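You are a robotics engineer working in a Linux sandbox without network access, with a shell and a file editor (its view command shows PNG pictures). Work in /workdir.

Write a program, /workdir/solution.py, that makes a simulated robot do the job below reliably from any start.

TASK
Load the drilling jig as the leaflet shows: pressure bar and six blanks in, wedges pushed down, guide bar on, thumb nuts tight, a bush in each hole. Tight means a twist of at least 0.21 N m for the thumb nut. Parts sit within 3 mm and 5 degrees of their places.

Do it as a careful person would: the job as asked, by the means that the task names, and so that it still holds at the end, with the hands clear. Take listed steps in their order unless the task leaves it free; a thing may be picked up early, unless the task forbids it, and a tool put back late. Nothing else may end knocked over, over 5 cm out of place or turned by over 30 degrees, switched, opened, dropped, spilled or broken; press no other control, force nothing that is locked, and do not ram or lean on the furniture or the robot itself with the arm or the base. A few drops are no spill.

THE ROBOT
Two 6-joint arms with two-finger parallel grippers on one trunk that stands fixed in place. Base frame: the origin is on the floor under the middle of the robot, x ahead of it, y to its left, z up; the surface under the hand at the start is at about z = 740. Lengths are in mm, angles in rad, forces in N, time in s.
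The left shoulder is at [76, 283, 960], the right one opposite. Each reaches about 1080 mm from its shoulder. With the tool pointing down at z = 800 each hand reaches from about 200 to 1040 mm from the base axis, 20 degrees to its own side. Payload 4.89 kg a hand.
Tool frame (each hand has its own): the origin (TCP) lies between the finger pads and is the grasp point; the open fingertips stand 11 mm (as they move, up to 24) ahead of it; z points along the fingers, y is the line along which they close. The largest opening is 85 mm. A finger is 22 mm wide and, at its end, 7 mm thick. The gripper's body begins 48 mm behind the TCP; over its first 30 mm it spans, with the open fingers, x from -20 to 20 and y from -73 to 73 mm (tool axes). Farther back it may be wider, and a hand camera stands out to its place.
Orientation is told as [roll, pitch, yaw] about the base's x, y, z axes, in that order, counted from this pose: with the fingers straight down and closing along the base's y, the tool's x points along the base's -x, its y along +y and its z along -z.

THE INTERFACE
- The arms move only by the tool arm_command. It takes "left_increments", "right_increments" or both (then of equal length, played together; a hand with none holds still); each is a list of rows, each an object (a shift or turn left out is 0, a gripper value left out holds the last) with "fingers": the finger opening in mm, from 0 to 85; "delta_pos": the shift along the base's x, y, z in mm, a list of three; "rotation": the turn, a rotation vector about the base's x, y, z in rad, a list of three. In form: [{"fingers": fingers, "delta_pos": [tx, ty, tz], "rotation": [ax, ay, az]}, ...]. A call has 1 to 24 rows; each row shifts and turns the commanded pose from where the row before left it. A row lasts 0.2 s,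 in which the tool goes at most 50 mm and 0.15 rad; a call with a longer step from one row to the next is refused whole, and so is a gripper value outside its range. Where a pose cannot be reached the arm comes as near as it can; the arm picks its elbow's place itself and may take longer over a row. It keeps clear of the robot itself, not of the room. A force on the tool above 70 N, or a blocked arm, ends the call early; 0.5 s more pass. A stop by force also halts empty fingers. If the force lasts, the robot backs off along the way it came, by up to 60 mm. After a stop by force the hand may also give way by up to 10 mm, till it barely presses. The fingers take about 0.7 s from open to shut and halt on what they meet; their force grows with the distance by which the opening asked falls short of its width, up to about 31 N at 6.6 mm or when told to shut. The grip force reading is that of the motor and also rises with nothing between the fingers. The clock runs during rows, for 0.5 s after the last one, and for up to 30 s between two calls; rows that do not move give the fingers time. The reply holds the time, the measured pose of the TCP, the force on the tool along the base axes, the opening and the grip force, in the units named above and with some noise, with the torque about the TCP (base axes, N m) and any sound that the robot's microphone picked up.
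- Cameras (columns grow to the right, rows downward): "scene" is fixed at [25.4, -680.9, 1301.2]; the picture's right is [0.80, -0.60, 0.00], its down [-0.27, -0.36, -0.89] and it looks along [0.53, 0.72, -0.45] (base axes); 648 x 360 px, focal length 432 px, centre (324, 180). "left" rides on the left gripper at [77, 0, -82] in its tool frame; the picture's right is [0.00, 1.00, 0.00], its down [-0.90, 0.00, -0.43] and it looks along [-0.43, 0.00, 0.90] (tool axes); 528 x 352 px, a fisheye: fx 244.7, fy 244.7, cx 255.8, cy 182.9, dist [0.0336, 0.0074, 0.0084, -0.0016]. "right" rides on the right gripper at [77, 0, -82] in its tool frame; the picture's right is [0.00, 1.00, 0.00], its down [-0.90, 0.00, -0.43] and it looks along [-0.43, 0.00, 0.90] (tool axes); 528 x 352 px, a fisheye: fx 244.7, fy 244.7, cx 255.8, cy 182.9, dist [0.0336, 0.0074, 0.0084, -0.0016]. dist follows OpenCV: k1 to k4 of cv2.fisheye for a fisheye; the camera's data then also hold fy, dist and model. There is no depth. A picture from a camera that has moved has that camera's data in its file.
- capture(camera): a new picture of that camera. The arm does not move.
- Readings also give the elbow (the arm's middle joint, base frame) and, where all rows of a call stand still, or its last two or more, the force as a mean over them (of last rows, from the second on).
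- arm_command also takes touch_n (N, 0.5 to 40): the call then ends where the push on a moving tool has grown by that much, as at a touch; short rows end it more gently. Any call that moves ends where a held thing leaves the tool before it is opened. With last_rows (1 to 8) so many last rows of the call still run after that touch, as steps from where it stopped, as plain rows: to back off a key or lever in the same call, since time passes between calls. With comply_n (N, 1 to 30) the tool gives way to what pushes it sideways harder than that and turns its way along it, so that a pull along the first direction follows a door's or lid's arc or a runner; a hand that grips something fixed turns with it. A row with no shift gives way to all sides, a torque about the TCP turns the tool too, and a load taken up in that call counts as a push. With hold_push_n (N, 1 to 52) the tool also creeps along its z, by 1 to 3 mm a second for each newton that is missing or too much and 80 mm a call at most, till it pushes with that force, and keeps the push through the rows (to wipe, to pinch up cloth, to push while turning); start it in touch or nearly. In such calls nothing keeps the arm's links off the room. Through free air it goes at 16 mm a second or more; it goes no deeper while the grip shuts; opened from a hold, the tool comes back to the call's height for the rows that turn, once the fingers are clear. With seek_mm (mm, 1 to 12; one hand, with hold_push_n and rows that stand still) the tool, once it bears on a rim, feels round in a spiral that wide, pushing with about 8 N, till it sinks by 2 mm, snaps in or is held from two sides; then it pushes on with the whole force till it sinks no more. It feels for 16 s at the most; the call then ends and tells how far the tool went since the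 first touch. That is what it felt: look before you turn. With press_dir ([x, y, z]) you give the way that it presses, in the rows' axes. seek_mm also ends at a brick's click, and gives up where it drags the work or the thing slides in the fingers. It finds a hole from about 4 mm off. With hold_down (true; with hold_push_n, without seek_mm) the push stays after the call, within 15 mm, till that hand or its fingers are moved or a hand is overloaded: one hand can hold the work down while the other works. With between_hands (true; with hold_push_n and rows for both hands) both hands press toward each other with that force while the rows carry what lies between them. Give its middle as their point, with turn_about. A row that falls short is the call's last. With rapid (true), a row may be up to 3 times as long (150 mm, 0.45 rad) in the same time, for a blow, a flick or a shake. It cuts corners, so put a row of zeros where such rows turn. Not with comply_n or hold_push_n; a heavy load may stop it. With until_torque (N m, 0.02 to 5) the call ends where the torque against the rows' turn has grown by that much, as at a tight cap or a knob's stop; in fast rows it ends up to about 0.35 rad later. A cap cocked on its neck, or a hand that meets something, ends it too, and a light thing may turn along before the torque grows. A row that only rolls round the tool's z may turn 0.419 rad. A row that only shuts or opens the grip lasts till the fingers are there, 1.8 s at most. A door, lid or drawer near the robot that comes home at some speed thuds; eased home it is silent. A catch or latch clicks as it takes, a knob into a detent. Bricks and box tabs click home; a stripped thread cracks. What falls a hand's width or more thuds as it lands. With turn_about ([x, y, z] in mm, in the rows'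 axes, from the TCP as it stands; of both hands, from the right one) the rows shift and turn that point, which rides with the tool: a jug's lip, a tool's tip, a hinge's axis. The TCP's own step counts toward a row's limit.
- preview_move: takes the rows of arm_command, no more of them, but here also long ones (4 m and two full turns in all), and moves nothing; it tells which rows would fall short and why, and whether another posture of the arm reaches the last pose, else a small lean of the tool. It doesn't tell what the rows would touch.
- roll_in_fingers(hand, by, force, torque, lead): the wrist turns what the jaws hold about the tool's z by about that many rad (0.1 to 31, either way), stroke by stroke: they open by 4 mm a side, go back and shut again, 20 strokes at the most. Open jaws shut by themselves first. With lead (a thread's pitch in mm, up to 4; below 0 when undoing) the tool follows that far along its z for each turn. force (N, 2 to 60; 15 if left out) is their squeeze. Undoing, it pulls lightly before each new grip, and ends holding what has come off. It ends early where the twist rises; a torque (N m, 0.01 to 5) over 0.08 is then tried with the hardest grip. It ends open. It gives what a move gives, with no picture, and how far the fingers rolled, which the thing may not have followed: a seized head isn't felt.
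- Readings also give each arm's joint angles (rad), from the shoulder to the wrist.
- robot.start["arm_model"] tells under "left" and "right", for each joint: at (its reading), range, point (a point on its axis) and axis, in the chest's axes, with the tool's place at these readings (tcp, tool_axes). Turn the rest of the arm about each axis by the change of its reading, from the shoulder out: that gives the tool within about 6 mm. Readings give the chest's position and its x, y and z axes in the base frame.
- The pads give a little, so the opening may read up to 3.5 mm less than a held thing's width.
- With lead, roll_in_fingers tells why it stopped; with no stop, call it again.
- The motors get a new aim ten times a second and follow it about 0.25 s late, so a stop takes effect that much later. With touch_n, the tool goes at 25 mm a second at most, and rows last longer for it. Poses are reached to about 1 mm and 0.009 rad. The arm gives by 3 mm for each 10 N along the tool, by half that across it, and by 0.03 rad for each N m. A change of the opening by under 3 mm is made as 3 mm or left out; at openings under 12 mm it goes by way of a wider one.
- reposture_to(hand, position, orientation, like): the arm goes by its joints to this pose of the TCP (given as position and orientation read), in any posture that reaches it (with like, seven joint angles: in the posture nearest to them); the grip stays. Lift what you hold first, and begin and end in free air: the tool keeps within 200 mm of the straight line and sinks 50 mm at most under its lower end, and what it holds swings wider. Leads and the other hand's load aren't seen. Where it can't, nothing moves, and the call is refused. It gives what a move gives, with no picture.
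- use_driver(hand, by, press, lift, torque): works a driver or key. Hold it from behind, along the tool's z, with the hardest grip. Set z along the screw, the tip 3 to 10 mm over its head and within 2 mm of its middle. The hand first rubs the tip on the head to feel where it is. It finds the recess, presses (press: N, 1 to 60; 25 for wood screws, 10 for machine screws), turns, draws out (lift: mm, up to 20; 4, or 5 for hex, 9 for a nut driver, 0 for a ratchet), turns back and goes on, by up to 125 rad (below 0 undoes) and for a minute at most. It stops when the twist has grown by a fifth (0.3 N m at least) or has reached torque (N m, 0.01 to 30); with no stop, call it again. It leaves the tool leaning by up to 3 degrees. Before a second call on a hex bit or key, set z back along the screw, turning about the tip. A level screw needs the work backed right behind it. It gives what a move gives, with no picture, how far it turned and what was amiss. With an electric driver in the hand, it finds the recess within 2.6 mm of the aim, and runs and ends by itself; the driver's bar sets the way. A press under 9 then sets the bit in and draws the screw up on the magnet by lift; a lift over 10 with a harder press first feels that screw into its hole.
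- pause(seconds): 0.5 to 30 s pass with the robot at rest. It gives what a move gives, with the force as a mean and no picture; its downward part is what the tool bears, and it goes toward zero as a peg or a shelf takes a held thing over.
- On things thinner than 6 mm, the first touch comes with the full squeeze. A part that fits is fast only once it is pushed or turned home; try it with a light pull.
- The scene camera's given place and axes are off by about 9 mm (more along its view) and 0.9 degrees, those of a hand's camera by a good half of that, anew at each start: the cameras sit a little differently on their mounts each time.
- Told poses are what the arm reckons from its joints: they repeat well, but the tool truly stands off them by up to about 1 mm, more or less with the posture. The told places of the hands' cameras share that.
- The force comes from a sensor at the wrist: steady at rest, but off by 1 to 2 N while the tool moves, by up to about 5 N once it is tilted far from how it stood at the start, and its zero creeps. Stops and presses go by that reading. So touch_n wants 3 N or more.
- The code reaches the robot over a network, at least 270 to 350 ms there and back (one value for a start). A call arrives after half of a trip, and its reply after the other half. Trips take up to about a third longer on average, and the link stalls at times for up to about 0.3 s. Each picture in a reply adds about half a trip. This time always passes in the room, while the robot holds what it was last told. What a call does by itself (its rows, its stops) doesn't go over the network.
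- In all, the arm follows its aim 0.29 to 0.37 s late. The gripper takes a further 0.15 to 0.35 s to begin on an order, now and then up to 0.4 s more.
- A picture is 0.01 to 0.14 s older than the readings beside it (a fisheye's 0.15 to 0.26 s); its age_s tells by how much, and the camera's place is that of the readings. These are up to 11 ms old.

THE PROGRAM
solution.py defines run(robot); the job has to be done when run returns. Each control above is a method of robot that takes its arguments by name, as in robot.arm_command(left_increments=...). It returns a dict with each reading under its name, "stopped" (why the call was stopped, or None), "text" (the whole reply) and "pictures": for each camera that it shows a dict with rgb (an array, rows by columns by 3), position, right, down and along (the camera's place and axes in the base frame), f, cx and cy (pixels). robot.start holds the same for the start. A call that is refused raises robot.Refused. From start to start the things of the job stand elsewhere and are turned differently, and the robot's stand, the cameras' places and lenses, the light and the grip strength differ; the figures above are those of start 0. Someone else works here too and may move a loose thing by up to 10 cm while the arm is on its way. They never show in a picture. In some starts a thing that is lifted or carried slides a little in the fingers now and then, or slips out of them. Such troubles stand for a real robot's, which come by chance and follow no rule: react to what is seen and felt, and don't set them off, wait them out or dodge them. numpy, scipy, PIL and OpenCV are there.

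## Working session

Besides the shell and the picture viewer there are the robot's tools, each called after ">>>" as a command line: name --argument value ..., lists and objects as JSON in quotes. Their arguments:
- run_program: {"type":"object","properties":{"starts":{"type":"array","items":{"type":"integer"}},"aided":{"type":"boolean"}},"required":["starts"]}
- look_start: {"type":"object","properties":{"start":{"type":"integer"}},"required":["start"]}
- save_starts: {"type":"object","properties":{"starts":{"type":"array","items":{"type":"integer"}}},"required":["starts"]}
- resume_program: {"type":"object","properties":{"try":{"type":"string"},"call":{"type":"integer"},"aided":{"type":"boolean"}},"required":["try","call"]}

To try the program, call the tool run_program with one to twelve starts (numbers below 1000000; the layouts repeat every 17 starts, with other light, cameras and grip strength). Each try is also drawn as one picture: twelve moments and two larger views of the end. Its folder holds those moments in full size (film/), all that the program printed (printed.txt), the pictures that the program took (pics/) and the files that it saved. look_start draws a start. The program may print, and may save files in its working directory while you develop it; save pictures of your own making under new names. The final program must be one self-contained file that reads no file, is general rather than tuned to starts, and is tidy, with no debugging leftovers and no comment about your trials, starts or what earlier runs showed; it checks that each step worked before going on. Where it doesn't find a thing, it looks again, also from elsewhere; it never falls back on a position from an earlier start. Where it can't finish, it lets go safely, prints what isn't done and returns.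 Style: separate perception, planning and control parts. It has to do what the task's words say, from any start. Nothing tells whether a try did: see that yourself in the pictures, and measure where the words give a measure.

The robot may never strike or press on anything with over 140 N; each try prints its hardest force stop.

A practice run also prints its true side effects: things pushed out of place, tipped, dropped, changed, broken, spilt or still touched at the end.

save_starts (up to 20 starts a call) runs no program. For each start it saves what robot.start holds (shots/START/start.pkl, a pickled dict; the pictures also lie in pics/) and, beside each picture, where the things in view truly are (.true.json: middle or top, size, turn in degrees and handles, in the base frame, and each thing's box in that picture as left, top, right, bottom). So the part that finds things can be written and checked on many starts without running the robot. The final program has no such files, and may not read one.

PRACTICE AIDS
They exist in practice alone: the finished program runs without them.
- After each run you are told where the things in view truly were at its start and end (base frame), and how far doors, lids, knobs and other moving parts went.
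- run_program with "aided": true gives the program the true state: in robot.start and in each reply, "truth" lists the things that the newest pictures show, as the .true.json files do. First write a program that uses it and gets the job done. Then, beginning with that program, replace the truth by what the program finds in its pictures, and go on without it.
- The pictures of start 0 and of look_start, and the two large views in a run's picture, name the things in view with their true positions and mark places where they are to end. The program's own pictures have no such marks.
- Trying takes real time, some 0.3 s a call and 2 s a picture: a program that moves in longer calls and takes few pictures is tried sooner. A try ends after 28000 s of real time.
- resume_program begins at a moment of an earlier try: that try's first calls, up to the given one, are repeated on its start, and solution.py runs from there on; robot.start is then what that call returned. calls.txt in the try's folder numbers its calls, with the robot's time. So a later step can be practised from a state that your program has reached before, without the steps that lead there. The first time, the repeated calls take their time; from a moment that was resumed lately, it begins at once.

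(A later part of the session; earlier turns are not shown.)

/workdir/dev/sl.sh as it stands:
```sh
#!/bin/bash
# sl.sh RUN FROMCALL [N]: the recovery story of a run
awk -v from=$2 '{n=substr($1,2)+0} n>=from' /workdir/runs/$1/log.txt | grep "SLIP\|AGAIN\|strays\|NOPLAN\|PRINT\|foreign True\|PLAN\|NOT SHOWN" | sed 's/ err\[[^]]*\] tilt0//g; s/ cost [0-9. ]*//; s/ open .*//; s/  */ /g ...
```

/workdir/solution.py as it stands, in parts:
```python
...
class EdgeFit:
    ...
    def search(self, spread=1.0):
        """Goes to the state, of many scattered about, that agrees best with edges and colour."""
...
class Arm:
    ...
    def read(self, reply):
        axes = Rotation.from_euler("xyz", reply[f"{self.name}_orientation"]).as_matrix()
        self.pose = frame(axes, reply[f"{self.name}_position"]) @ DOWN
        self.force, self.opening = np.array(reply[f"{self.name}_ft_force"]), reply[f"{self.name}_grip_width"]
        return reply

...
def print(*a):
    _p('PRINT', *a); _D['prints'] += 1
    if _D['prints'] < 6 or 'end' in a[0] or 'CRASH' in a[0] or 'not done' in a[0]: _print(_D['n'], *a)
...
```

>>> run_program --starts '[141,142,143,144,145,146,147,148]' --aided true

```text
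start 141: the program ran to its end; ended at 2336 s after 927 calls; force stops 3, the hardest at 107 N; side effects: lt upper3 tipped; lt upper3 was pushed out of place; picture: runs/065_start141/film.png
truly, at the start (base frame, mm): pressure bar middle [409.0, -104.0, 765.0], turned 174.0 degrees; guide bar middle [672.0, -249.0, 748.0], turned 2.0 degrees; slat blank middle [625.0, 289.0, 806.0], turned -117.0 degrees; slat blank middle [668.0, 267.0, 806.0], turned -117.0 degrees; slat blank middle [710.0, 245.0, 806.0], turned -117.0 degrees; slat blank middle [753.0, 223.0, 806.0], turned -117.0 degrees; slat blank middle [685.0, 195.0, 806.0], turned -117.0 degrees; slat blank middle [727.0, 173.0, 806.0], turned -117.0 degrees; clamping wedge middle [599.0, 239.0, 786.0], turned -117.0 degrees; clamping wedge middle [642.0, 217.0, 786.0], turned -117.0 degrees; drill bush middle [807.0, -91.0, 753.0], turned 173.0 degrees; drill bush middle [671.0, -413.0, 753.0], turned -92.0 degrees; drill bush middle [459.0, -234.0, 753.0], turned 174.0 degrees; drill bush middle [567.0, -125.0, 753.0], turned 55.0 degrees; drill bush middle [758.0, -182.0, 753.0], turned 86.0 degrees; drill bush middle [786.0, 65.0, 753.0], turned -56.0 degrees
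truly, at the end (base frame, mm): pressure bar middle [666.0, -31.0, 786.0], turned -90.0 degrees; guide bar middle [672.0, -249.0, 748.0], turned 2.0 degrees; slat blank middle [688.0, -13.0, 820.0], turned -90.0 degrees; slat blank middle [688.0, 21.0, 820.0], turned -90.0 degrees; slat blank middle [688.0, -81.0, 820.0], turned -90.0 degrees; slat blank middle [688.0, -115.0, 820.0], turned -90.0 degrees; slat blank middle [688.0, -47.0, 820.0], turned -90.0 degrees; slat blank middle [718.0, 223.0, 779.0], turned 29.0 degrees; clamping wedge middle [653.0, -82.0, 808.0], turned -90.0 degrees; clamping wedge middle [666.0, 20.0, 851.0], turned -88.0 degrees; drill bush middle [807.0, -91.0, 753.0], turned 173.0 degrees; drill bush middle [671.0, -413.0, 753.0], turned -92.0 degrees; drill bush middle [459.0, -234.0, 753.0], turned 174.0 degrees; drill bush middle [567.0, -125.0, 753.0], turned 55.0 degrees; drill bush middle [480.0, -420.0, 753.0], turned 86.0 degrees; drill bush middle [786.0, 65.0, 753.0], turned -56.0 degrees
83 trouble: the left arm did not arrive: the held thing left the tool
230 trouble: the left arm did not arrive: None
231 trouble: the left arm did not arrive: None
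252 trouble: the left arm did not arrive: stopped in row 10 (left hand): the force on the tool passed its limit at 107 N (the readings are from after the stop); the commanded pose is now the measured one
253 trouble: the left arm did not arrive: stopped in row 3 (left hand): the force on the tool passed its limit at 82 N (the readings are from after the stop); the commanded pose is now the measured one
927 not done: wedge in place, wedge pushed down, guide bar in place, thumb nut in place, bush in place, bush pushed down, last look
927 end; cpu 449 seated 8

start 142: the program ran to its end; ended at 692 s after 270 calls; force stops 0; side effects: none; picture: runs/065_start142/film.png
truly, at the start (base frame, mm): pressure bar middle [592.0, -36.0, 765.0], turned -100.0 degrees; guide bar middle [671.0, -231.0, 748.0], turned -2.0 degrees; slat blank middle [582.0, 225.0, 806.0], turned -72.0 degrees; slat blank middle [628.0, 240.0, 806.0], turned -72.0 degrees; slat blank middle [673.0, 255.0, 806.0], turned -72.0 degrees; slat blank middle [719.0, 270.0, 806.0], turned -72.0 degrees; slat blank middle [691.0, 202.0, 806.0], turned -72.0 degrees; slat blank middle [736.0, 217.0, 806.0], turned -72.0 degrees; clamping wedge middle [600.0, 172.0, 786.0], turned -72.0 degrees; clamping wedge middle [645.0, 187.0, 786.0], turned -72.0 degrees; drill bush middle [662.0, -466.0, 753.0], turned -134.0 degrees; drill bush middle [539.0, -289.0, 753.0], turned 147.0 degrees; drill bush middle [795.0, -28.0, 753.0], turned 62.0 degrees; drill bush middle [593.0, -307.0, 753.0], turned 96.0 degrees; drill bush middle [382.0, -177.0, 753.0], turned 178.0 degrees; drill bush middle [789.0, -148.0, 753.0], turned 160.0 degrees
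truly, at the end (base frame, mm): pressure bar middle [665.0, -30.0, 785.0], turned -90.0 degrees; guide bar middle [671.0, -231.0, 748.0], turned -2.0 degrees; slat blank middle [827.0, -93.0, 751.0], turned 179.0 degrees; slat blank middle [687.0, -81.0, 820.0], turned -90.0 degrees; slat blank middle [687.0, -13.0, 820.0], turned -90.0 degrees; slat blank middle [687.0, 21.0, 820.0], turned -90.0 degrees; slat blank middle [686.0, -115.0, 820.0], turned -90.0 degrees; slat blank middle [688.0, -47.0, 820.0], turned -90.0 degrees; clamping wedge middle [600.0, 172.0, 786.0], turned -72.0 degrees; clamping wedge middle [645.0, 187.0, 786.0], turned -72.0 degrees; drill bush middle [662.0, -466.0, 753.0], turned -134.0 degrees; drill bush middle [539.0, -289.0, 753.0], turned 147.0 degrees; drill bush middle [740.0, 29.0, 748.0], turned 47.0 degrees; drill bush middle [593.0, -307.0, 753.0], turned 96.0 degrees; drill bush middle [382.0, -177.0, 753.0], turned 178.0 degrees; drill bush middle [419.0, -280.0, 753.0], turned 146.0 degrees
70 trouble: the left arm did not arrive: the held thing left the tool
179 trouble: there was no room to grip the blank
194 trouble: there was no room to grip the blank
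203 trouble: the right arm did not arrive: stopped in row 6 (right hand): the held thing left the tool; the commanded pose is now the measured one
224 trouble: there was no room to grip the blank
270 not done: blank in place, pressure bar against the blanks, wedge in place, wedge pushed down, guide bar in place, thumb nut in place, bush in place, bush pushed down, last look
270 end; cpu 131 seated 6

start 143: the program ran to its end; ended at 2290 s after 766 calls; force stops 0; side effects: none; picture: runs/065_start143/film.png
truly, at the start (base frame, mm): pressure bar middle [464.0, 7.0, 765.0], turned -168.0 degrees; guide bar middle [623.0, -232.0, 748.0], turned -11.0 degrees; slat blank middle [511.0, 267.0, 806.0], turned -81.0 degrees; slat blank middle [558.0, 275.0, 806.0], turned -81.0 degrees; slat blank middle [605.0, 282.0, 806.0], turned -81.0 degrees; slat blank middle [653.0, 289.0, 806.0], turned -81.0 degrees; slat blank middle [614.0, 227.0, 806.0], turned -81.0 degrees; slat blank middle [661.0, 234.0, 806.0], turned -81.0 degrees; clamping wedge middle [519.0, 212.0, 786.0], turned -81.0 degrees; clamping wedge middle [567.0, 219.0, 786.0], turned -81.0 degrees; drill bush middle [765.0, 5.0, 753.0], turned 144.0 degrees; drill bush middle [506.0, -344.0, 753.0], turned 173.0 degrees; drill bush middle [802.0, -45.0, 753.0], turned -95.0 degrees; drill bush middle [600.0, -381.0, 753.0], turned 55.0 degrees; drill bush middle [867.0, -306.0, 753.0], turned -142.0 degrees; drill bush middle [579.0, -324.0, 753.0], turned -145.0 degrees
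truly, at the end (base frame, mm): pressure bar middle [667.0, -31.0, 785.0], turned -90.0 degrees; guide bar middle [688.0, -31.0, 888.0], turned 90.0 degrees; slat blank middle [688.0, -115.0, 820.0], turned -90.0 degrees; slat blank middle [688.0, -81.0, 820.0], turned -90.0 degrees; slat blank middle [688.0, -13.0, 820.0], turned -90.0 degrees; slat blank middle [688.0, 55.0, 820.0], turned -90.0 degrees; slat blank middle [688.0, -47.0, 820.0], turned -90.0 degrees; slat blank middle [688.0, 21.0, 820.0], turned -90.0 degrees; clamping wedge middle [653.0, -81.0, 806.0], turned -90.0 degrees; clamping wedge middle [653.0, 20.0, 806.0], turned -90.0 degrees; drill bush middle [689.0, -82.0, 894.0], turned -43.0 degrees; drill bush middle [688.0, 54.0, 894.0], turned -139.0 degrees; drill bush middle [688.0, -48.0, 894.0], turned -49.0 degrees; drill bush middle [689.0, 20.0, 894.0], turned 128.0 degrees; drill bush middle [689.0, -116.0, 894.0], turned -122.0 degrees; drill bush middle [689.0, -13.0, 894.0], turned 145.0 degrees
84 trouble: the left arm did not arrive: the held thing left the tool
279 trouble: the right arm did not arrive: the held thing left the tool
365 trouble: the right arm did not arrive: stopped in row 18 (right hand): the held thing left the tool; the commanded pose is now the measured one
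420 trouble: the right arm did not arrive: the held thing left the tool
436 trouble: the right arm did not arrive: stopped in row 6 (right hand): the held thing left the tool; the commanded pose is now the measured one
766 end; cpu 349 seated 18

start 144: the program ran to its end; ended at 1948 s after 639 calls; force stops 0; side effects: none; picture: runs/065_start144/film.png
truly, at the start (base frame, mm): pressure bar middle [493.0, 74.0, 765.0], turned -84.0 degrees; guide bar middle [608.0, -205.0, 748.0], turned 0.0 degrees; slat blank middle [475.0, 343.0, 806.0], turned -109.0 degrees; slat blank middle [521.0, 327.0, 806.0], turned -109.0 degrees; slat blank middle [566.0, 311.0, 806.0], turned -109.0 degrees; slat blank middle [611.0, 295.0, 806.0], turned -109.0 degrees; slat blank middle [547.0, 258.0, 806.0], turned -109.0 degrees; slat blank middle [592.0, 242.0, 806.0], turned -109.0 degrees; clamping wedge middle [457.0, 290.0, 786.0], turned -109.0 degrees; clamping wedge middle [502.0, 274.0, 786.0], turned -109.0 degrees; drill bush middle [481.0, -397.0, 753.0], turned 8.0 degrees; drill bush middle [626.0, -383.0, 753.0], turned 105.0 degrees; drill bush middle [396.0, -50.0, 753.0], turned 44.0 degrees; drill bush middle [552.0, -36.0, 748.0], turned 82.0 degrees; drill bush middle [528.0, -93.0, 753.0], turned -49.0 degrees; drill bush middle [369.0, -288.0, 753.0], turned 119.0 degrees
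truly, at the end (base frame, mm): pressure bar middle [617.0, 19.0, 785.0], turned -90.0 degrees; guide bar middle [638.0, 20.0, 888.0], turned 90.0 degrees; slat blank middle [638.0, 71.0, 820.0], turned 90.0 degrees; slat blank middle [638.0, 3.0, 820.0], turned -90.0 degrees; slat blank middle [638.0, 37.0, 820.0], turned -90.0 degrees; slat blank middle [638.0, -31.0, 820.0], turned -90.0 degrees; slat blank middle [638.0, 105.0, 820.0], turned 90.0 degrees; slat blank middle [638.0, -65.0, 820.0], turned -90.0 degrees; clamping wedge middle [603.0, -31.0, 806.0], turned -90.0 degrees; clamping wedge middle [603.0, 70.0, 806.0], turned -90.0 degrees; drill bush middle [638.0, 71.0, 894.0], turned 136.0 degrees; drill bush middle [638.0, 105.0, 894.0], turned 143.0 degrees; drill bush middle [638.0, 37.0, 894.0], turned 64.0 degrees; drill bush middle [638.0, -31.0, 894.0], turned -135.0 degrees; drill bush middle [638.0, 3.0, 894.0], turned -10.0 degrees; drill bush middle [638.0, -65.0, 894.0], turned -133.0 degrees
111 trouble: the left arm did not arrive: the held thing left the tool
182 trouble: the blank does not go in
289 trouble: the right arm did not arrive: None
418 trouble: the right arm did not arrive: the held thing left the tool
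471 trouble: the right arm did not arrive: the held thing left the tool
639 end; cpu 152 seated 18

start 145: the program ran to its end; ended at 1834 s after 604 calls; force stops 0; side effects: none; picture: runs/065_start145/film.png
truly, at the start (base frame, mm): pressure bar middle [485.0, 97.0, 765.0], turned 7.0 degrees; guide bar middle [373.0, -162.0, 748.0], turned -67.0 degrees; slat blank middle [597.0, 225.0, 806.0], turned -87.0 degrees; slat blank middle [645.0, 227.0, 806.0], turned -87.0 degrees; slat blank middle [693.0, 229.0, 806.0], turned -87.0 degrees; slat blank middle [741.0, 231.0, 806.0], turned -87.0 degrees; slat blank middle [695.0, 173.0, 806.0], turned -87.0 degrees; slat blank middle [743.0, 175.0, 806.0], turned -87.0 degrees; clamping wedge middle [600.0, 169.0, 786.0], turned -87.0 degrees; clamping wedge middle [647.0, 171.0, 786.0], turned -87.0 degrees; drill bush middle [430.0, -374.0, 753.0], turned 40.0 degrees; drill bush middle [463.0, -453.0, 753.0], turned 29.0 degrees; drill bush middle [751.0, -72.0, 753.0], turned 170.0 degrees; drill bush middle [521.0, -237.0, 753.0], turned -27.0 degrees; drill bush middle [718.0, -113.0, 753.0], turned -117.0 degrees; drill bush middle [481.0, -377.0, 753.0], turned -81.0 degrees
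truly, at the end (base frame, mm): pressure bar middle [617.0, -80.0, 785.0], turned 90.0 degrees; guide bar middle [637.0, -80.0, 888.0], turned -90.0 degrees; slat blank middle [638.0, -131.0, 820.0], turned -90.0 degrees; slat blank middle [638.0, -63.0, 820.0], turned -90.0 degrees; slat blank middle [638.0, -97.0, 820.0], turned -90.0 degrees; slat blank middle [638.0, -29.0, 820.0], turned -90.0 degrees; slat blank middle [638.0, -165.0, 820.0], turned -90.0 degrees; slat blank middle [638.0, 5.0, 820.0], turned -90.0 degrees; clamping wedge middle [603.0, -131.0, 806.0], turned -90.0 degrees; clamping wedge middle [603.0, -29.0, 806.0], turned -90.0 degrees; drill bush middle [637.0, -131.0, 894.0], turned -152.0 degrees; drill bush middle [638.0, -98.0, 894.0], turned 11.0 degrees; drill bush middle [637.0, -165.0, 894.0], turned -39.0 degrees; drill bush middle [638.0, 5.0, 894.0], turned -36.0 degrees; drill bush middle [637.0, -30.0, 894.0], turned -130.0 degrees; drill bush middle [637.0, -63.0, 894.0], turned 31.0 degrees
70 trouble: the left arm did not arrive: the held thing left the tool
278 trouble: the right arm did not arrive: the held thing left the tool
326 trouble: the right hand does not hold the bush as it should
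378 trouble: the right arm did not arrive: the held thing left the tool
397 trouble: the right arm did not arrive: the held thing left the tool
604 end; cpu 213 seated 18

start 146: the program ran to its end; ended at 3141 s after 1178 calls; force stops 0; side effects: none; picture: runs/065_start146/film.png
truly, at the start (base frame, mm): pressure bar middle [537.0, 9.0, 765.0], turned -90.0 degrees; guide bar middle [463.0, -41.0, 748.0], turned -88.0 degrees; slat blank middle [493.0, 292.0, 806.0], turned -91.0 degrees; slat blank middle [541.0, 291.0, 806.0], turned -91.0 degrees; slat blank middle [589.0, 290.0, 806.0], turned -91.0 degrees; slat blank middle [637.0, 289.0, 806.0], turned -91.0 degrees; slat blank middle [587.0, 234.0, 806.0], turned -91.0 degrees; slat blank middle [635.0, 233.0, 806.0], turned -91.0 degrees; clamping wedge middle [491.0, 236.0, 786.0], turned -91.0 degrees; clamping wedge middle [539.0, 235.0, 786.0], turned -91.0 degrees; drill bush middle [645.0, -188.0, 753.0], turned -32.0 degrees; drill bush middle [810.0, -335.0, 753.0], turned -68.0 degrees; drill bush middle [815.0, -163.0, 753.0], turned 162.0 degrees; drill bush middle [697.0, -85.0, 748.0], turned 85.0 degrees; drill bush middle [708.0, 29.0, 753.0], turned -37.0 degrees; drill bush middle [718.0, -187.0, 753.0], turned -160.0 degrees
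truly, at the end (base frame, mm): pressure bar middle [617.0, 20.0, 785.0], turned -90.0 degrees; guide bar middle [638.0, 21.0, 888.0], turned -90.0 degrees; slat blank middle [638.0, -31.0, 820.0], turned -90.0 degrees; slat blank middle [638.0, 3.0, 820.0], turned -90.0 degrees; slat blank middle [638.0, 37.0, 820.0], turned -90.0 degrees; slat blank middle [638.0, 71.0, 820.0], turned -90.0 degrees; slat blank middle [638.0, -65.0, 820.0], turned -90.0 degrees; slat blank middle [638.0, 105.0, 820.0], turned 90.0 degrees; clamping wedge middle [603.0, -32.0, 806.0], turned -90.0 degrees; clamping wedge middle [603.0, 71.0, 806.0], turned -90.0 degrees; drill bush middle [645.0, -188.0, 753.0], turned -32.0 degrees; drill bush middle [810.0, -335.0, 753.0], turned -68.0 degrees; drill bush middle [815.0, -163.0, 753.0], turned 162.0 degrees; drill bush middle [570.0, -420.0, 753.0], turned 67.0 degrees; drill bush middle [639.0, -481.0, 753.0], turned -47.0 degrees; drill bush middle [718.0, -187.0, 753.0], turned -160.0 degrees
128 trouble: the left arm did not arrive: the held thing left the tool
294 trouble: the blank does not go in
415 trouble: the right arm did not arrive: the held thing left the tool
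532 trouble: no thumb nut is to be found
624 trouble: no thumb nut is to be found
1178 not done: thumb nut in place, bush in place, bush pushed down, last look
1178 end; cpu 516 seated 11

start 147: the program ran to its end; ended at 4743 s after 1796 calls; force stops 0; side effects: none; picture: runs/065_start147/film.png
truly, at the start (base frame, mm): pressure bar middle [452.0, 140.0, 765.0], turned -70.0 degrees; guide bar middle [678.0, -190.0, 748.0], turned 0.0 degrees; slat blank middle [619.0, 286.0, 806.0], turned -79.0 degrees; slat blank middle [666.0, 295.0, 806.0], turned -79.0 degrees; slat blank middle [713.0, 304.0, 806.0], turned -79.0 degrees; slat blank middle [761.0, 313.0, 806.0], turned -79.0 degrees; slat blank middle [724.0, 249.0, 806.0], turned -79.0 degrees; slat blank middle [771.0, 258.0, 806.0], turned -79.0 degrees; clamping wedge middle [630.0, 231.0, 786.0], turned -79.0 degrees; clamping wedge middle [677.0, 240.0, 786.0], turned -79.0 degrees; drill bush middle [569.0, -434.0, 753.0], turned 49.0 degrees; drill bush middle [445.0, -267.0, 753.0], turned 5.0 degrees; drill bush middle [477.0, -90.0, 753.0], turned -61.0 degrees; drill bush middle [809.0, -127.0, 753.0], turned 29.0 degrees; drill bush middle [535.0, -302.0, 753.0], turned 131.0 degrees; drill bush middle [403.0, -172.0, 753.0], turned -19.0 degrees
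truly, at the end (base frame, mm): pressure bar middle [665.0, 19.0, 785.0], turned -89.0 degrees; guide bar middle [678.0, -190.0, 748.0], turned 0.0 degrees; slat blank middle [688.0, -31.0, 820.0], turned -90.0 degrees; slat blank middle [688.0, 71.0, 820.0], turned -90.0 degrees; slat blank middle [687.0, 37.0, 820.0], turned -90.0 degrees; slat blank middle [687.0, 3.0, 820.0], turned -90.0 degrees; slat blank middle [681.0, 122.0, 844.0], turned 90.0 degrees; slat blank middle [687.0, -65.0, 820.0], turned -90.0 degrees; clamping wedge middle [630.0, 231.0, 786.0], turned -79.0 degrees; clamping wedge middle [677.0, 240.0, 786.0], turned -79.0 degrees; drill bush middle [569.0, -434.0, 753.0], turned 49.0 degrees; drill bush middle [445.0, -267.0, 753.0], turned 5.0 degrees; drill bush middle [477.0, -90.0, 753.0], turned -61.0 degrees; drill bush middle [809.0, -127.0, 753.0], turned 29.0 degrees; drill bush middle [535.0, -302.0, 753.0], turned 131.0 degrees; drill bush middle [403.0, -172.0, 753.0], turned -19.0 degrees
71 trouble: the left arm did not arrive: the held thing left the tool
360 trouble: the blank is not to be brought to the jig
564 trouble: the blank is not to be brought to the jig
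768 trouble: the blank is not to be brought to the jig
978 trouble: the blank is not to be brought to the jig
1796 not done: blank in place, pressure bar against the blanks, wedge in place, wedge pushed down, guide bar in place, thumb nut in place, bush in place, bush pushed down, last look
1796 end; cpu 1124 seated 6

start 148: the program ran to its end; ended at 1868 s after 604 calls; force stops 0; side effects: none; picture: runs/065_start148/film.png
truly, at the start (base frame, mm): pressure bar middle [452.0, 56.0, 765.0], turned -123.0 degrees; guide bar middle [457.0, -221.0, 748.0], turned 0.0 degrees; slat blank middle [551.0, 290.0, 806.0], turned -95.0 degrees; slat blank middle [599.0, 286.0, 806.0], turned -95.0 degrees; slat blank middle [646.0, 282.0, 806.0], turned -95.0 degrees; slat blank middle [694.0, 278.0, 806.0], turned -95.0 degrees; slat blank middle [642.0, 226.0, 806.0], turned -95.0 degrees; slat blank middle [690.0, 222.0, 806.0], turned -95.0 degrees; clamping wedge middle [546.0, 234.0, 786.0], turned -95.0 degrees; clamping wedge middle [594.0, 230.0, 786.0], turned -95.0 degrees; drill bush middle [721.0, -241.0, 753.0], turned 63.0 degrees; drill bush middle [467.0, -69.0, 753.0], turned 57.0 degrees; drill bush middle [503.0, -312.0, 753.0], turned 86.0 degrees; drill bush middle [820.0, -101.0, 753.0], turned -1.0 degrees; drill bush middle [775.0, -115.0, 753.0], turned 72.0 degrees; drill bush middle [788.0, -214.0, 753.0], turned 35.0 degrees
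truly, at the end (base frame, mm): pressure bar middle [667.0, -31.0, 785.0], turned -90.0 degrees; guide bar middle [689.0, -30.0, 888.0], turned 90.0 degrees; slat blank middle [688.0, 55.0, 820.0], turned -90.0 degrees; slat blank middle [688.0, -47.0, 820.0], turned -90.0 degrees; slat blank middle [688.0, 21.0, 820.0], turned -90.0 degrees; slat blank middle [688.0, -13.0, 820.0], turned -90.0 degrees; slat blank middle [688.0, -81.0, 820.0], turned -90.0 degrees; slat blank middle [688.0, -115.0, 820.0], turned -90.0 degrees; clamping wedge middle [653.0, -81.0, 806.0], turned -90.0 degrees; clamping wedge middle [653.0, 21.0, 806.0], turned -90.0 degrees; drill bush middle [688.0, -12.0, 894.0], turned 53.0 degrees; drill bush middle [688.0, -80.0, 894.0], turned 136.0 degrees; drill bush middle [688.0, -115.0, 894.0], turned 130.0 degrees; drill bush middle [689.0, 22.0, 894.0], turned 47.0 degrees; drill bush middle [689.0, 56.0, 894.0], turned -37.0 degrees; drill bush middle [689.0, -46.0, 894.0], turned 132.0 degrees
70 trouble: the left arm did not arrive: the held thing left the tool
264 trouble: the right arm did not arrive: the held thing left the tool
314 trouble: the right arm did not arrive: stopped in row 3 (right hand): the held thing left the tool; the commanded pose is now the measured one
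327 trouble: the right hand does not hold the thumb nut as it should
396 trouble: the right arm did not arrive: the held thing left the tool
604 end; cpu 148 seated 18
```

```bash
cd /workdir; dev/sl.sh 065_start141 60 70 230; echo; awk '{n=substr($1,2)+0} n>=222 && n<=256' runs/065_start141/log.txt | grep -v "fit3" | cut -c1-240
```

```text
[71 187s] PLAN blank 85 left seat from [727.4 174.1 806. ]yaw 63>90 slant 0>0
[83 213s] SLIP blank [-204. 38.2 174. ]
[83 213s] PRINT trouble: the left arm did not arrive: the held thing left the tool
[91 229s] AGAIN blank missing 1 ['0.45[685. 196. 806.]', '0.47[753. 224. 806.]', '0.46[710. 246. 806.] err[-2.5 -1.4 -1. ] tilt5', '0.40[668. 267. 806.] err[ 2.8 -2.5 -1. ] tilt5', '0.43[625. 289. 806.]'] TRUTH [([-319.0, -64.0, 6
[91 229s] PLAN blank 85 left seat from [753.1 223.6 806. ]yaw 63>90 slant 0>0
[106 271s] PLAN blank 51 left seat from [710.5 245.6 806. ]yaw 63>90 slant 0>0
[115 290s] AGAIN blank missing 0 ['0.45[685. 196. 806.]', '0.40[668. 267. 806.] err[ 2.8 -2.5 -1. ] tilt5', '0.43[625. 289. 806.]', '0.50[745. 352. 752.] err[ 31.5 104.8 -55.5] tilt5', '0.45[718. 253. 800.] err[ 5.2 6. -7. ] tilt5
[115 290s] PLAN blank 51 left seat from [718.2 253. 800. ]yaw 63>90 slant 0>0
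[141 360s] PLAN blank 17 left seat from [684.7 195.9 806. ]yaw 63>90 slant 0>0
[157 398s] PLAN blank -17 left seat from [625.2 289.5 806. ]yaw 63>90 slant 0>0
[169 424s] AGAIN blank missing 0 ['0.40[668. 267. 806.] err[ 1.8 -1.5 -1. ] tilt5', '0.68[626. 289. 806.]', '0.54[601. 396. 752.]'] TRUTH 
[169 424s] PLAN blank -17 left seat from [625.6 289.3 806. ]yaw 63>90 slant 0>0
[180 454s] AGAIN blank missing 0 ['0.40[668. 267. 806.] err[ 1.8 -1.5 -1. ] tilt5', '0.68[626. 289. 806.]', '0.55[601. 395. 752.]'] TRUTH 
[180 454s] PLAN blank -17 left seat from [625.7 289.4 806. ]yaw 63>90 slant 0>0
[195 497s] PLAN blank -51 left seat from [667.8 267.5 806. ]yaw 63>90 slant 0>0
[211 535s] PLAN blank -85 left seat from [601.1 395.4 751.5]yaw 0>0 slant 52>38
[229 580s] NOT SHOWN blank -85
[230 585s] PRINT trouble: the left arm did not arrive: None
[231 590s] PRINT trouble: the left arm did not arrive: None
[236 604s] PLAN wedge 51 left seat from [599.5 239.6 786. ]yaw -27>0 slant 0>0
[250 638s] PLAN wedge -51 left seat from [642.2 217.6 786. ]yaw -27>0 slant 0>0
[252 644s] PRINT trouble: the left arm did not arrive: stopped in row 10 (left hand): the force on the tool passed its limit at 107 N (the readings are from after the stop); the commanded pose is now the measured one
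[252 644s] PLAN wedge -51 left seat from [642.2 217.6 786. ]yaw -27>0 slant 0>0
[253 646s] PRINT trouble: the left arm did not arrive: stopped in row 3 (left hand): the force on the tool passed its limit at 82 N (the readings are from after the stop); the commanded pose is now the measured one
[253 646s] PLAN wedge -51 left seat from [642.2 217.6 786. ]yaw -27>0 slant 0>0
[254 648s] PRINT trouble: the left arm did not arrive: stopped in row 3 (left hand): the force on the tool passed its limit at 84 N (the readings are from after the stop); the commanded pose is now the measured one
[254 648s] PLAN wedge -51 left seat from [642.2 217.6 786. ]yaw -27>0 slant 0>0
[262 665s] PRINT trouble: the left arm did not arrive: None
[264 669s] PRINT trouble: the left arm did not arrive: None
[272 686s] PLAN wedge -51 left seat from [420. 300. 780.]yaw 0>0 slant 0>0
[282 706s] PRINT trouble: the left arm did not arrive: None
[291 726s] AGAIN wedge missing 1 [] TRUTH [([53.0, -36.0, 68.0], 2), ([-49.0, -23.0, 111.0], 5)]
[304 757s] AGAIN wedge missing 1 [] TRUTH [([53.0, -36.0, 68.0], 2), ([-49.0, -23.0, 111.0], 5)]
[321 792s] foreign True [573.4 435.8 752.5]
[321 792s] foreign True [763.2 437. 752.5]
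[321 792s] foreign True [580.9 474. 752.5]
[321 792s] foreign True [765.2 469.4 752.5]
[321 792s] foreign True [655.9 469.1 752.5]
[321 792s] foreign True [771.9 461.7 745.9]
[321 792s] foreign True [ 329.6 -591.6 745.9]
[321 792s] AGAIN wedge missing 1 [] TRUTH [([53.0, -36.0, 68.0], 2), ([-49.0, -23.0, 111.0], 5)]
[339 840s] foreign True [578.9 479.8 752.5]
[339 840s] foreign True [770.9 480.9 752.5]
[339 840s] foreign True [652.4 480.7 752.5]
[339 840s] AGAIN wedge missing 0 ['0.46[ 496. -588. 752.] err[-157.2 -505.5 -55.5] tilt2'] TRUTH 
[346 868s] AGAIN wedge missing 1 [] TRUTH [([53.0, -36.0, 68.0], 2), ([-49.0, -23.0, 111.0], 5)]
[359 896s] AGAIN wedge missing 1 [] TRUTH [([53.0, -36.0, 68.0], 2), ([-49.0, -23.0, 111.0], 5)]
[376 931s] foreign True [581.5 480.3 752.5]
[376 931s] foreign True [573. 436.8 752.5]
[376 931s] foreign True [762.2 436.1 752.5]
[376 931s] foreign True [714.1 437. 752.5]
[376 931s] foreign True [582.9 469. 752.5]
[376 931s] foreign True [763.8 469.4 752.5]
[376 931s] foreign True [656.3 469.1 752.5]
[376 931s] foreign True [ 329.9 -591.1 745.9]
[376 931s] AGAIN wedge missing 1 [] TRUTH [([53.0, -36.0, 68.0], 2), ([-49.0, -23.0, 111.0], 5)]
[394 979s] foreign True [579.3 479.7 752.5]
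[394 979s] foreign True [770.4 480.8 752.5]
[394 979s] foreign True [650.9 480.7 752.5]
[394 979s] AGAIN wedge missing 0 ['0.46[ 500. -587. 752.] err[-153.3 -505.5 -55.5] tilt2'] TRUTH 
[401 1007s] AGAIN wedge missing 1 [] TRUTH [([53.0, -36.0, 68.0], 2), ([-49.0, -23.0, 111.0], 5)]
[414 1035s] AGAIN wedge missing 1 [] TRUTH [([53.0, -36.0, 68.0], 2), ([-49.0, -23.0, 111.0], 5)]
[431 1071s] foreign True [581. 479.9 752.5]
[431 1071s] foreign True [573.4 436.1 752.5]
[431 1071s] foreign True [763.1 436.9 752.5]
[431 1071s] foreign True [578.6 461.7 745.9]
[431 1071s] foreign True [582.9 470.2 752.5]
[431 1071s] foreign True [764.5 469.3 752.5]
[431 1071s] foreign True [656.4 469. 752.5]
[431 1071s] foreign True [771.6 461.6 745.9]

[223 564s]    held blank 0.25 w12.1 F[-1.3  1.6  1.1] T[-19.  -7. -17.]  err[-0.7 35.3 74.3] tilt0
[223 564s]    jig 0.53 [688.5 -28.8 740.4] -89.9
[226 576s]    feel False rest[0.1 0.6 3.7] rot[ 0.1 -0.1  0.2] F[-1.4  1.8  4.1] w12.1
[229 580s]    jig 0.52 [688.2 -28.9 740.1] -90.0
[229 580s]    fit1 blank 0.12 d[ 0.  -0.5 -0.1] r[ 0.1 -0.2  0. ] err[-0.9 34.7 -0.1] tilt0
[229 580s]    NOT SHOWN blank -85
[230 585s] PRINT trouble: the left arm did not arrive: None
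[231 590s] PRINT trouble: the left arm did not arrive: None
[234 598s]    feel False rest[ 0.  -0.7 -0.1] rot[-0.2 -0.2  0.1] F[ 0.4 -0.3  0.3] w0.0
[235 602s]    feel True rest[-10.4  -0.1   0.2] rot[-0.1  0.  -0. ] F[-1.1 -0.2  0.2] w0.0
[236 604s] PLAN wedge 51 left seat from [599.5 239.6 786. ] cost 0.0 0.1 0.7 yaw -27>0 slant 0>0 open 39 35
[238 608s]    fit1 wedge 0.63 d[0.7 0.2 0.1] r[ 0.1  0.  -0.2] err[0.2 0.8 0.1] tilt0
[240 613s]    feel False rest[ 0.3 -0.1 -0.2] rot[-0.1  0.1 -0.1] F[ 0.3 -0.2  0.5] w38.8
[242 617s]    feel False rest[ 0.3  0.3 -0. ] rot[-0.1 -0.  -0.1] F[0.5 0.1 0.3] w24.8
[245 623s]    held wedge 0.54 w24.8 F[ 0.4  0.2 -0.2] T[-2.  5.  2.]  err[0.2 1.3 0.4] tilt0
[245 623s]    jig 0.57 [688.5 -28.9 740.5] -89.9
[248 633s]    feel True rest[-0.2 -0.2  2.7] rot[ 0.2 -0.1 -0.2] F[-0.6 -0.5  1.2] w24.8
[250 638s] PLAN wedge -51 left seat from [642.2 217.6 786. ] cost 0.0 0.1 0.7 yaw -27>0 slant 0>0 open 39 35
[252 644s]    ! arm_command stopped in row 10 (left hand): the force on the tool passed its limit at 107 N (the readings are from after the stop); the commanded pose is now the measured one []
[252 644s] PRINT trouble: the left arm did not arrive: stopped in row 10 (left hand): the force on the tool passed its limit at 107 N (the readings are from after the stop); the commanded pose is now the measured one
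[252 644s] PLAN wedge -51 left seat from [642.2 217.6 786. ] cost 0.0 0.1 0.7 yaw -27>0 slant 0>0 open 39 35
[253 646s]    ! arm_command stopped in row 3 (left hand): the force on the tool passed its limit at 82 N (the readings are from after the stop); the commanded pose is now the measured one []
[253 646s] PRINT trouble: the left arm did not arrive: stopped in row 3 (left hand): the force on the tool passed its limit at 82 N (the readings are from after the stop); the commanded pose is now the measured one
[253 646s] PLAN wedge -51 left seat from [642.2 217.6 786. ] cost 0.0 0.1 0.7 yaw -27>0 slant 0>0 open 39 35
[254 648s]    ! arm_command stopped in row 3 (left hand): the force on the tool passed its limit at 84 N (the readings are from after the stop); the commanded pose is now the measured one []
[254 648s] PRINT trouble: the left arm did not arrive: stopped in row 3 (left hand): the force on the tool passed its limit at 84 N (the readings are from after the stop); the commanded pose is now the measured one
[254 648s] PLAN wedge -51 left seat from [642.2 217.6 786. ] cost 0.0 0.1 0.7 yaw -27>0 slant 0>0 open 39 35
[256 650s]    fit1 wedge 0.66 d[ 0.5 -0.2  0.3] r[ 0.  -0.  -0.3] err[-0.3  1.4  0.3] tilt0
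```

```bash
cd /workdir; cat > dev/slipstats.py <<'EOF'
import glob,re,collections,os
C=collections.Counter(); N=0; runs=collections.Counter()
for d in sorted(glob.glob('/workdir/runs/0[3-9]*_start*')):
    f=d+'/log.txt'
    if not os.path.exists(f): continue
    src=open(d+'/solution.py').read()
    if '_slip_play' in src or '_DROP' in src or 'ex_drop' in src: continue
    L=open(f).read().split('\n'); kind=None; way=None
    if sum('PLAN' in l for l in L)<15: continue
    N+=1; seen=set()
    for i,l in enumerate(L):
        m=re.search(r'\] PLAN (pressure bar|guide bar|thumb nut|\w+)',l)
        if m: kind=m.group(1)
        if '!' in l and 'left the tool' in l:
            nxt=' '.join(L[i+1:i+3]); ph='carry' if 'did not arrive' in nxt else 'lift'
            C[kind,ph]+=1; seen.add(kind)
    for k in seen: runs[k]+=1
print(N,'runs'); print(sorted(C.items())); print(runs)
EOF
python3 dev/slipstats.py
```

```text
55 runs
[(('bush', 'carry'), 8), (('bush', 'lift'), 2), (('guide bar', 'carry'), 1), (('guide bar', 'lift'), 3), (('pressure bar', 'lift'), 1), (('thumb nut', 'carry'), 1)]
Counter({'bush': 8, 'guide bar': 4, 'thumb nut': 1, 'pressure bar': 1})
```

View /workdir/runs/065_start141/film.png

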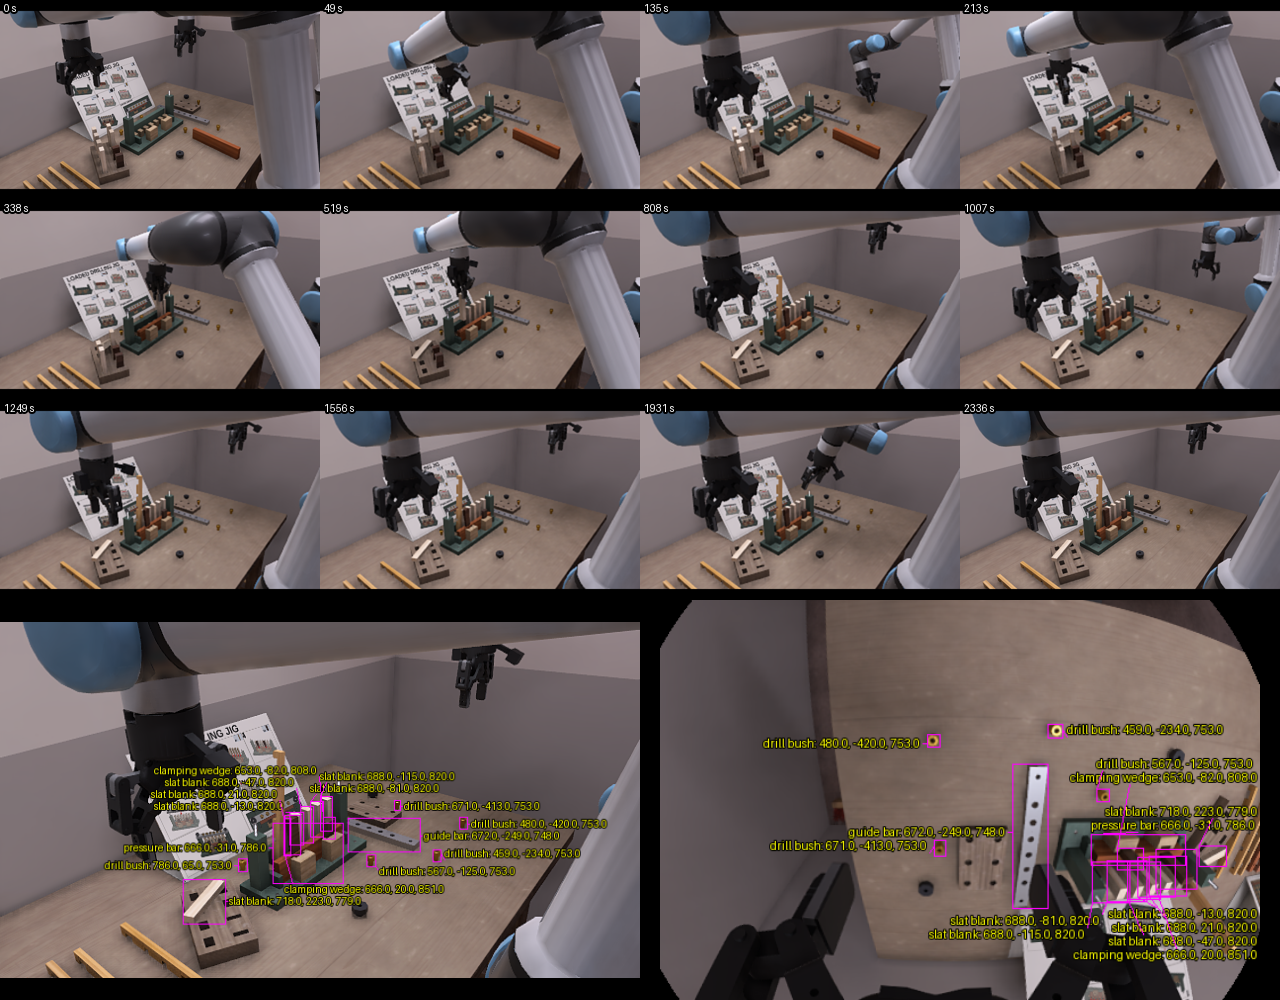

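```bash
cd /workdir; for d in runs/0[4-6]*_start*; do if ! grep -q "_slip_play\|_DROP\|_drop" $d/solution.py; then grep -h "trouble" $d/printed.txt | sed 's/^[0-9]* //; s/stopped in row [0-9]* //; s/; the commanded.*//' | sort -u; fi; done | sort | uniq -c | sort -rn | head -30; ls -d runs/0[4-6]*_start* | wc -l
```

```text
      9 trouble: the right arm did not arrive: (right hand): the held thing left the tool
      7 trouble: the right hand does not hold the bush as it should
      6 trouble: the right hand does not hold the guide bar as it should
      3 trouble: there is no room to grip the bush
      3 trouble: the fingers met something over the guide bar
      2 trouble: the right arm did not arrive: None
      1 trouble: the right hand does not hold the pressure bar as it should
      1 trouble: the right arm did not arrive: (right hand): the force on the tool passed its limit at 80 N (the readings are from after the stop)
      1 trouble: the right arm did not arrive: (right hand): the force on the tool passed its limit at 110 N (the readings are from after the stop)
      1 trouble: the guide bar is not to be brought to the jig
      1 trouble: the blank does not go in
      1 trouble: no pressure bar is to be found
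      1 trouble: no bush is to be found
132
```

```bash
cd /workdir; awk '{n=substr($1,2)+0} n>=272 && n<=300' runs/065_start144/log.txt | grep -v "fit3" | cut -c1-240; echo; dev/sl.sh 065_start146 400 8 330; echo;  dev/sl.sh 065_start147 60 24 260
```

```text
[273 708s]    held blank 0.82 w22.9 F[ 0.8  1.7 -0.7] T[-14.   4.   8.]  err[-0.3 -0.9  0.4] tilt0
[273 708s]    jig 0.52 [637.5  18.8 740.6] -90.1
[276 719s]    feel True rest[-0.1  1.9  7.1] rot[-0.  -0.1 -0.1] F[1.3 2.4 0.2] w22.9
[279 723s]    jig 0.52 [637.8  19.  740.5] -90.0
[279 723s]    fit1 blank 0.80 d[-1.4  0.2 -0.2] r[ 0.4  0.  -0. ] err[ 0.3 -0.7  0.2] tilt0
[279 723s] PLAN blank -85 right seat from [384.7  90.5 751.5] cost 2.1 0.4 1.9 yaw 86>-0 slant 45>45 open 29 19.5
[282 734s]    fit1 blank 0.96 d[0.2 0.4 0. ] r[-0.   0.1  0. ] err[-0.1 -0.1  0.5] tilt90
[284 739s]    feel False rest[-0.5 -0.3 -0.1] rot[ 0.1 -0.2 -0.2] F[ 1.9 -0.6 -0.6] w28.8
[286 743s]    feel False rest[-0.6 -0.4 -0.1] rot[ 0.1 -0.1  0.3] F[ 2.2 -0.4 -0.6] w14.7
[288 747s]    ! arm_command None ['right hand out of reach, approached as far as the arm can: row 5 (row 5: the arm would meet the other arm; short by 19.0 mm and 0.0 rad)']
[289 750s] PRINT trouble: the right arm did not arrive: None
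[290 752s]    feel False rest[ 0.2 -0.   0.3] rot[-0.1  0.   0. ] F[ 1.4 -0.3 -1.3] w14.7
[293 758s]    held blank 0.95 w14.7 F[ 1.6  0.  -1. ] T[ -1.  17. -12.]  err[-0.1  0.   0.5] tilt101
[295 765s]    feel True rest[-0.4  0.5  2.7] rot[-0.5 -0.2 -0.1] F[ 1.2 -0.7  0.3] w14.7

[404 1046s] PLAN thumb nut -135.1 right seat from [ 500.6 -250.5 750. ]yaw 6>0 slant 0>0
[415 1073s] SLIP thumb nut [-24.9 -38. 201.3]
[415 1073s] PRINT trouble: the right arm did not arrive: the held thing left the tool
[423 1090s] strays thumb nut 0.34[741. -42. 771.]z-0.4 0.29[594. 22. 774.]z0.3 0.28[594. 23. 777.]z0.3 0.26[592. 23. 784.]z0.2 
[423 1090s] AGAIN thumb nut missing 1 ['0.45[ 470. -404. 750.] '] TRUTH []
[423 1090s] PLAN thumb nut -135.1 right seat from [ 469.6 -403.9 750. ]yaw -1>0 slant 0>0
[453 1326s] strays thumb nut 0.35[786. 106. 804.]z0.3 0.32[786. 99. 798.]z-0.4 0.31[785. 99. 799.]z-0.4 0.31[770. -39. 803.]z0.0 
[453 1326s] AGAIN thumb nut missing 1 [] TRUTH []

[71 190s] SLIP blank [ 46.1 4.2 246.3]
[71 190s] PRINT trouble: the left arm did not arrive: the held thing left the tool
[80 211s] AGAIN blank missing 0 ['0.44[620. 286. 806.]', '0.36[667. 295. 806.]', '0.36[714. 304. 806.]', '0.42[761. 313. 806.]', '0.46[771. 258. 806.]', '0.45[561. -18. 748.] err[24.6 13.3 0.5] tilt90'] TRUTH 
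[80 211s] PLAN blank 85 left seat from [771.4 258. 806. ]yaw -79>-90 slant 0>0
[95 249s] PLAN blank 51 left seat from [619.7 286. 806. ]yaw -79>-90 slant 0>0
[111 288s] PLAN blank 17 left seat from [761.2 312.9 806. ]yaw -79>-90 slant 0>0
[127 326s] PLAN blank -17 left seat from [714.1 304. 806. ]yaw -79>-90 slant 0>0
[143 365s] PLAN blank -51 left seat from [666.7 295. 806. ]yaw -79>-90 slant 0>0
[159 403s] PLAN blank -85 right seat from [560.6 -17.7 747.5]yaw 29>-90 slant 38>52
[176 448s] NOT SHOWN blank -85
[183 467s] NOT SHOWN blank -85
[190 484s] AGAIN blank missing 1 [] TRUTH [([51.0, -0.0, 79.0], 0), ([-51.0, -1.0, 79.0], 0), ([-17.0, -1.0, 79.0], 0), ([17.0, -1.0, 79.0], 0), ([-73.0, 1.0, 103.0], 13), ([85.0, -1.0, 79.0], 0)]
[201 512s] AGAIN blank missing 1 [] TRUTH [([51.0, -0.0, 79.0], 0), ([-51.0, -1.0, 79.0], 0), ([-17.0, -1.0, 79.0], 0), ([17.0, -1.0, 79.0], 0), ([-73.0, 1.0, 103.0], 13), ([85.0, -1.0, 79.0], 0)]
[218 548s] AGAIN blank missing 0 ['0.63[594. 400. 752.] err[-96. 306.8 -92.5] tilt13'] TRUTH 
[224 578s] AGAIN blank missing 1 [] TRUTH [([51.0, -0.0, 79.0], 0), ([-51.0, -1.0, 79.0], 0), ([-17.0, -1.0, 79.0], 0), ([17.0, -1.0, 79.0], 0), ([-73.0, 1.0, 103.0], 13), ([85.0, -1.0, 79.0], 0)]
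[235 604s] AGAIN blank missing 1 [] TRUTH [([51.0, -0.0, 79.0], 0), ([-51.0, -1.0, 79.0], 0), ([-17.0, -1.0, 79.0], 0), ([17.0, -1.0, 79.0], 0), ([-73.0, 1.0, 103.0], 13), ([85.0, -1.0, 79.0], 0)]
[252 639s] AGAIN blank missing 0 ['0.64[594. 400. 752.] err[-95.9 306.7 -92.5] tilt13'] TRUTH 
[258 669s] AGAIN blank missing 1 [] TRUTH [([51.0, -0.0, 79.0], 0), ([-51.0, -1.0, 79.0], 0), ([-17.0, -1.0, 79.0], 0), ([17.0, -1.0, 79.0], 0), ([-73.0, 1.0, 103.0], 13), ([85.0, -1.0, 79.0], 0)]
[269 695s] AGAIN blank missing 1 [] TRUTH [([51.0, -0.0, 79.0], 0), ([-51.0, -1.0, 79.0], 0), ([-17.0, -1.0, 79.0], 0), ([17.0, -1.0, 79.0], 0), ([-73.0, 1.0, 103.0], 13), ([85.0, -1.0, 79.0], 0)]
[286 730s] AGAIN blank missing 0 ['0.63[594. 400. 752.] err[-96. 306.9 -92.5] tilt13'] TRUTH 
[292 759s] AGAIN blank missing 1 [] TRUTH [([51.0, -0.0, 79.0], 0), ([-51.0, -1.0, 79.0], 0), ([-17.0, -1.0, 79.0], 0), ([17.0, -1.0, 79.0], 0), ([-73.0, 1.0, 103.0], 13), ([85.0, -1.0, 79.0], 0)]
[303 786s] AGAIN blank missing 1 [] TRUTH [([51.0, -0.0, 79.0], 0), ([-51.0, -1.0, 79.0], 0), ([-17.0, -1.0, 79.0], 0), ([17.0, -1.0, 79.0], 0), ([-73.0, 1.0, 103.0], 13), ([85.0, -1.0, 79.0], 0)]
[320 822s] AGAIN blank missing 0 ['0.63[594. 400. 752.] err[-95.7 307. -92.5] tilt13'] TRUTH 
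[326 850s] AGAIN blank missing 1 [] TRUTH [([51.0, -0.0, 79.0], 0), ([-51.0, -1.0, 79.0], 0), ([-17.0, -1.0, 79.0], 0), ([17.0, -1.0, 79.0], 0), ([-73.0, 1.0, 103.0], 13), ([85.0, -1.0, 79.0], 0)]
```

```bash
cd /workdir; for d in runs/0[4-6]*_start*; do if ! grep -q "_slip_play\|_DROP\|_drop" $d/solution.py; then grep -H "passed its limit\|arrive: None\|does not go in" $d/printed.txt | cut -c1-200; fi; done
```

```text
runs/044_start50/printed.txt:261 trouble: the right arm did not arrive: None
runs/044_start50/printed.txt:262 trouble: the right arm did not arrive: stopped in row 4 (right hand): the force on the tool passed its limit at 110 N (the readings are from after the stop); the comma
runs/044_start50/printed.txt:263 trouble: the right arm did not arrive: stopped in row 4 (right hand): the force on the tool passed its limit at 80 N (the readings are from after the stop); the comman
runs/044_start61/printed.txt:313 trouble: the right arm did not arrive: None
runs/044_start61/printed.txt:316 trouble: the right arm did not arrive: None
runs/044_start61/printed.txt:319 trouble: the right arm did not arrive: None
runs/044_start61/printed.txt:322 trouble: the right arm did not arrive: None
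runs/044_start61/printed.txt:325 trouble: the right arm did not arrive: None
runs/054_start100/printed.txt:160 trouble: the blank does not go in
```

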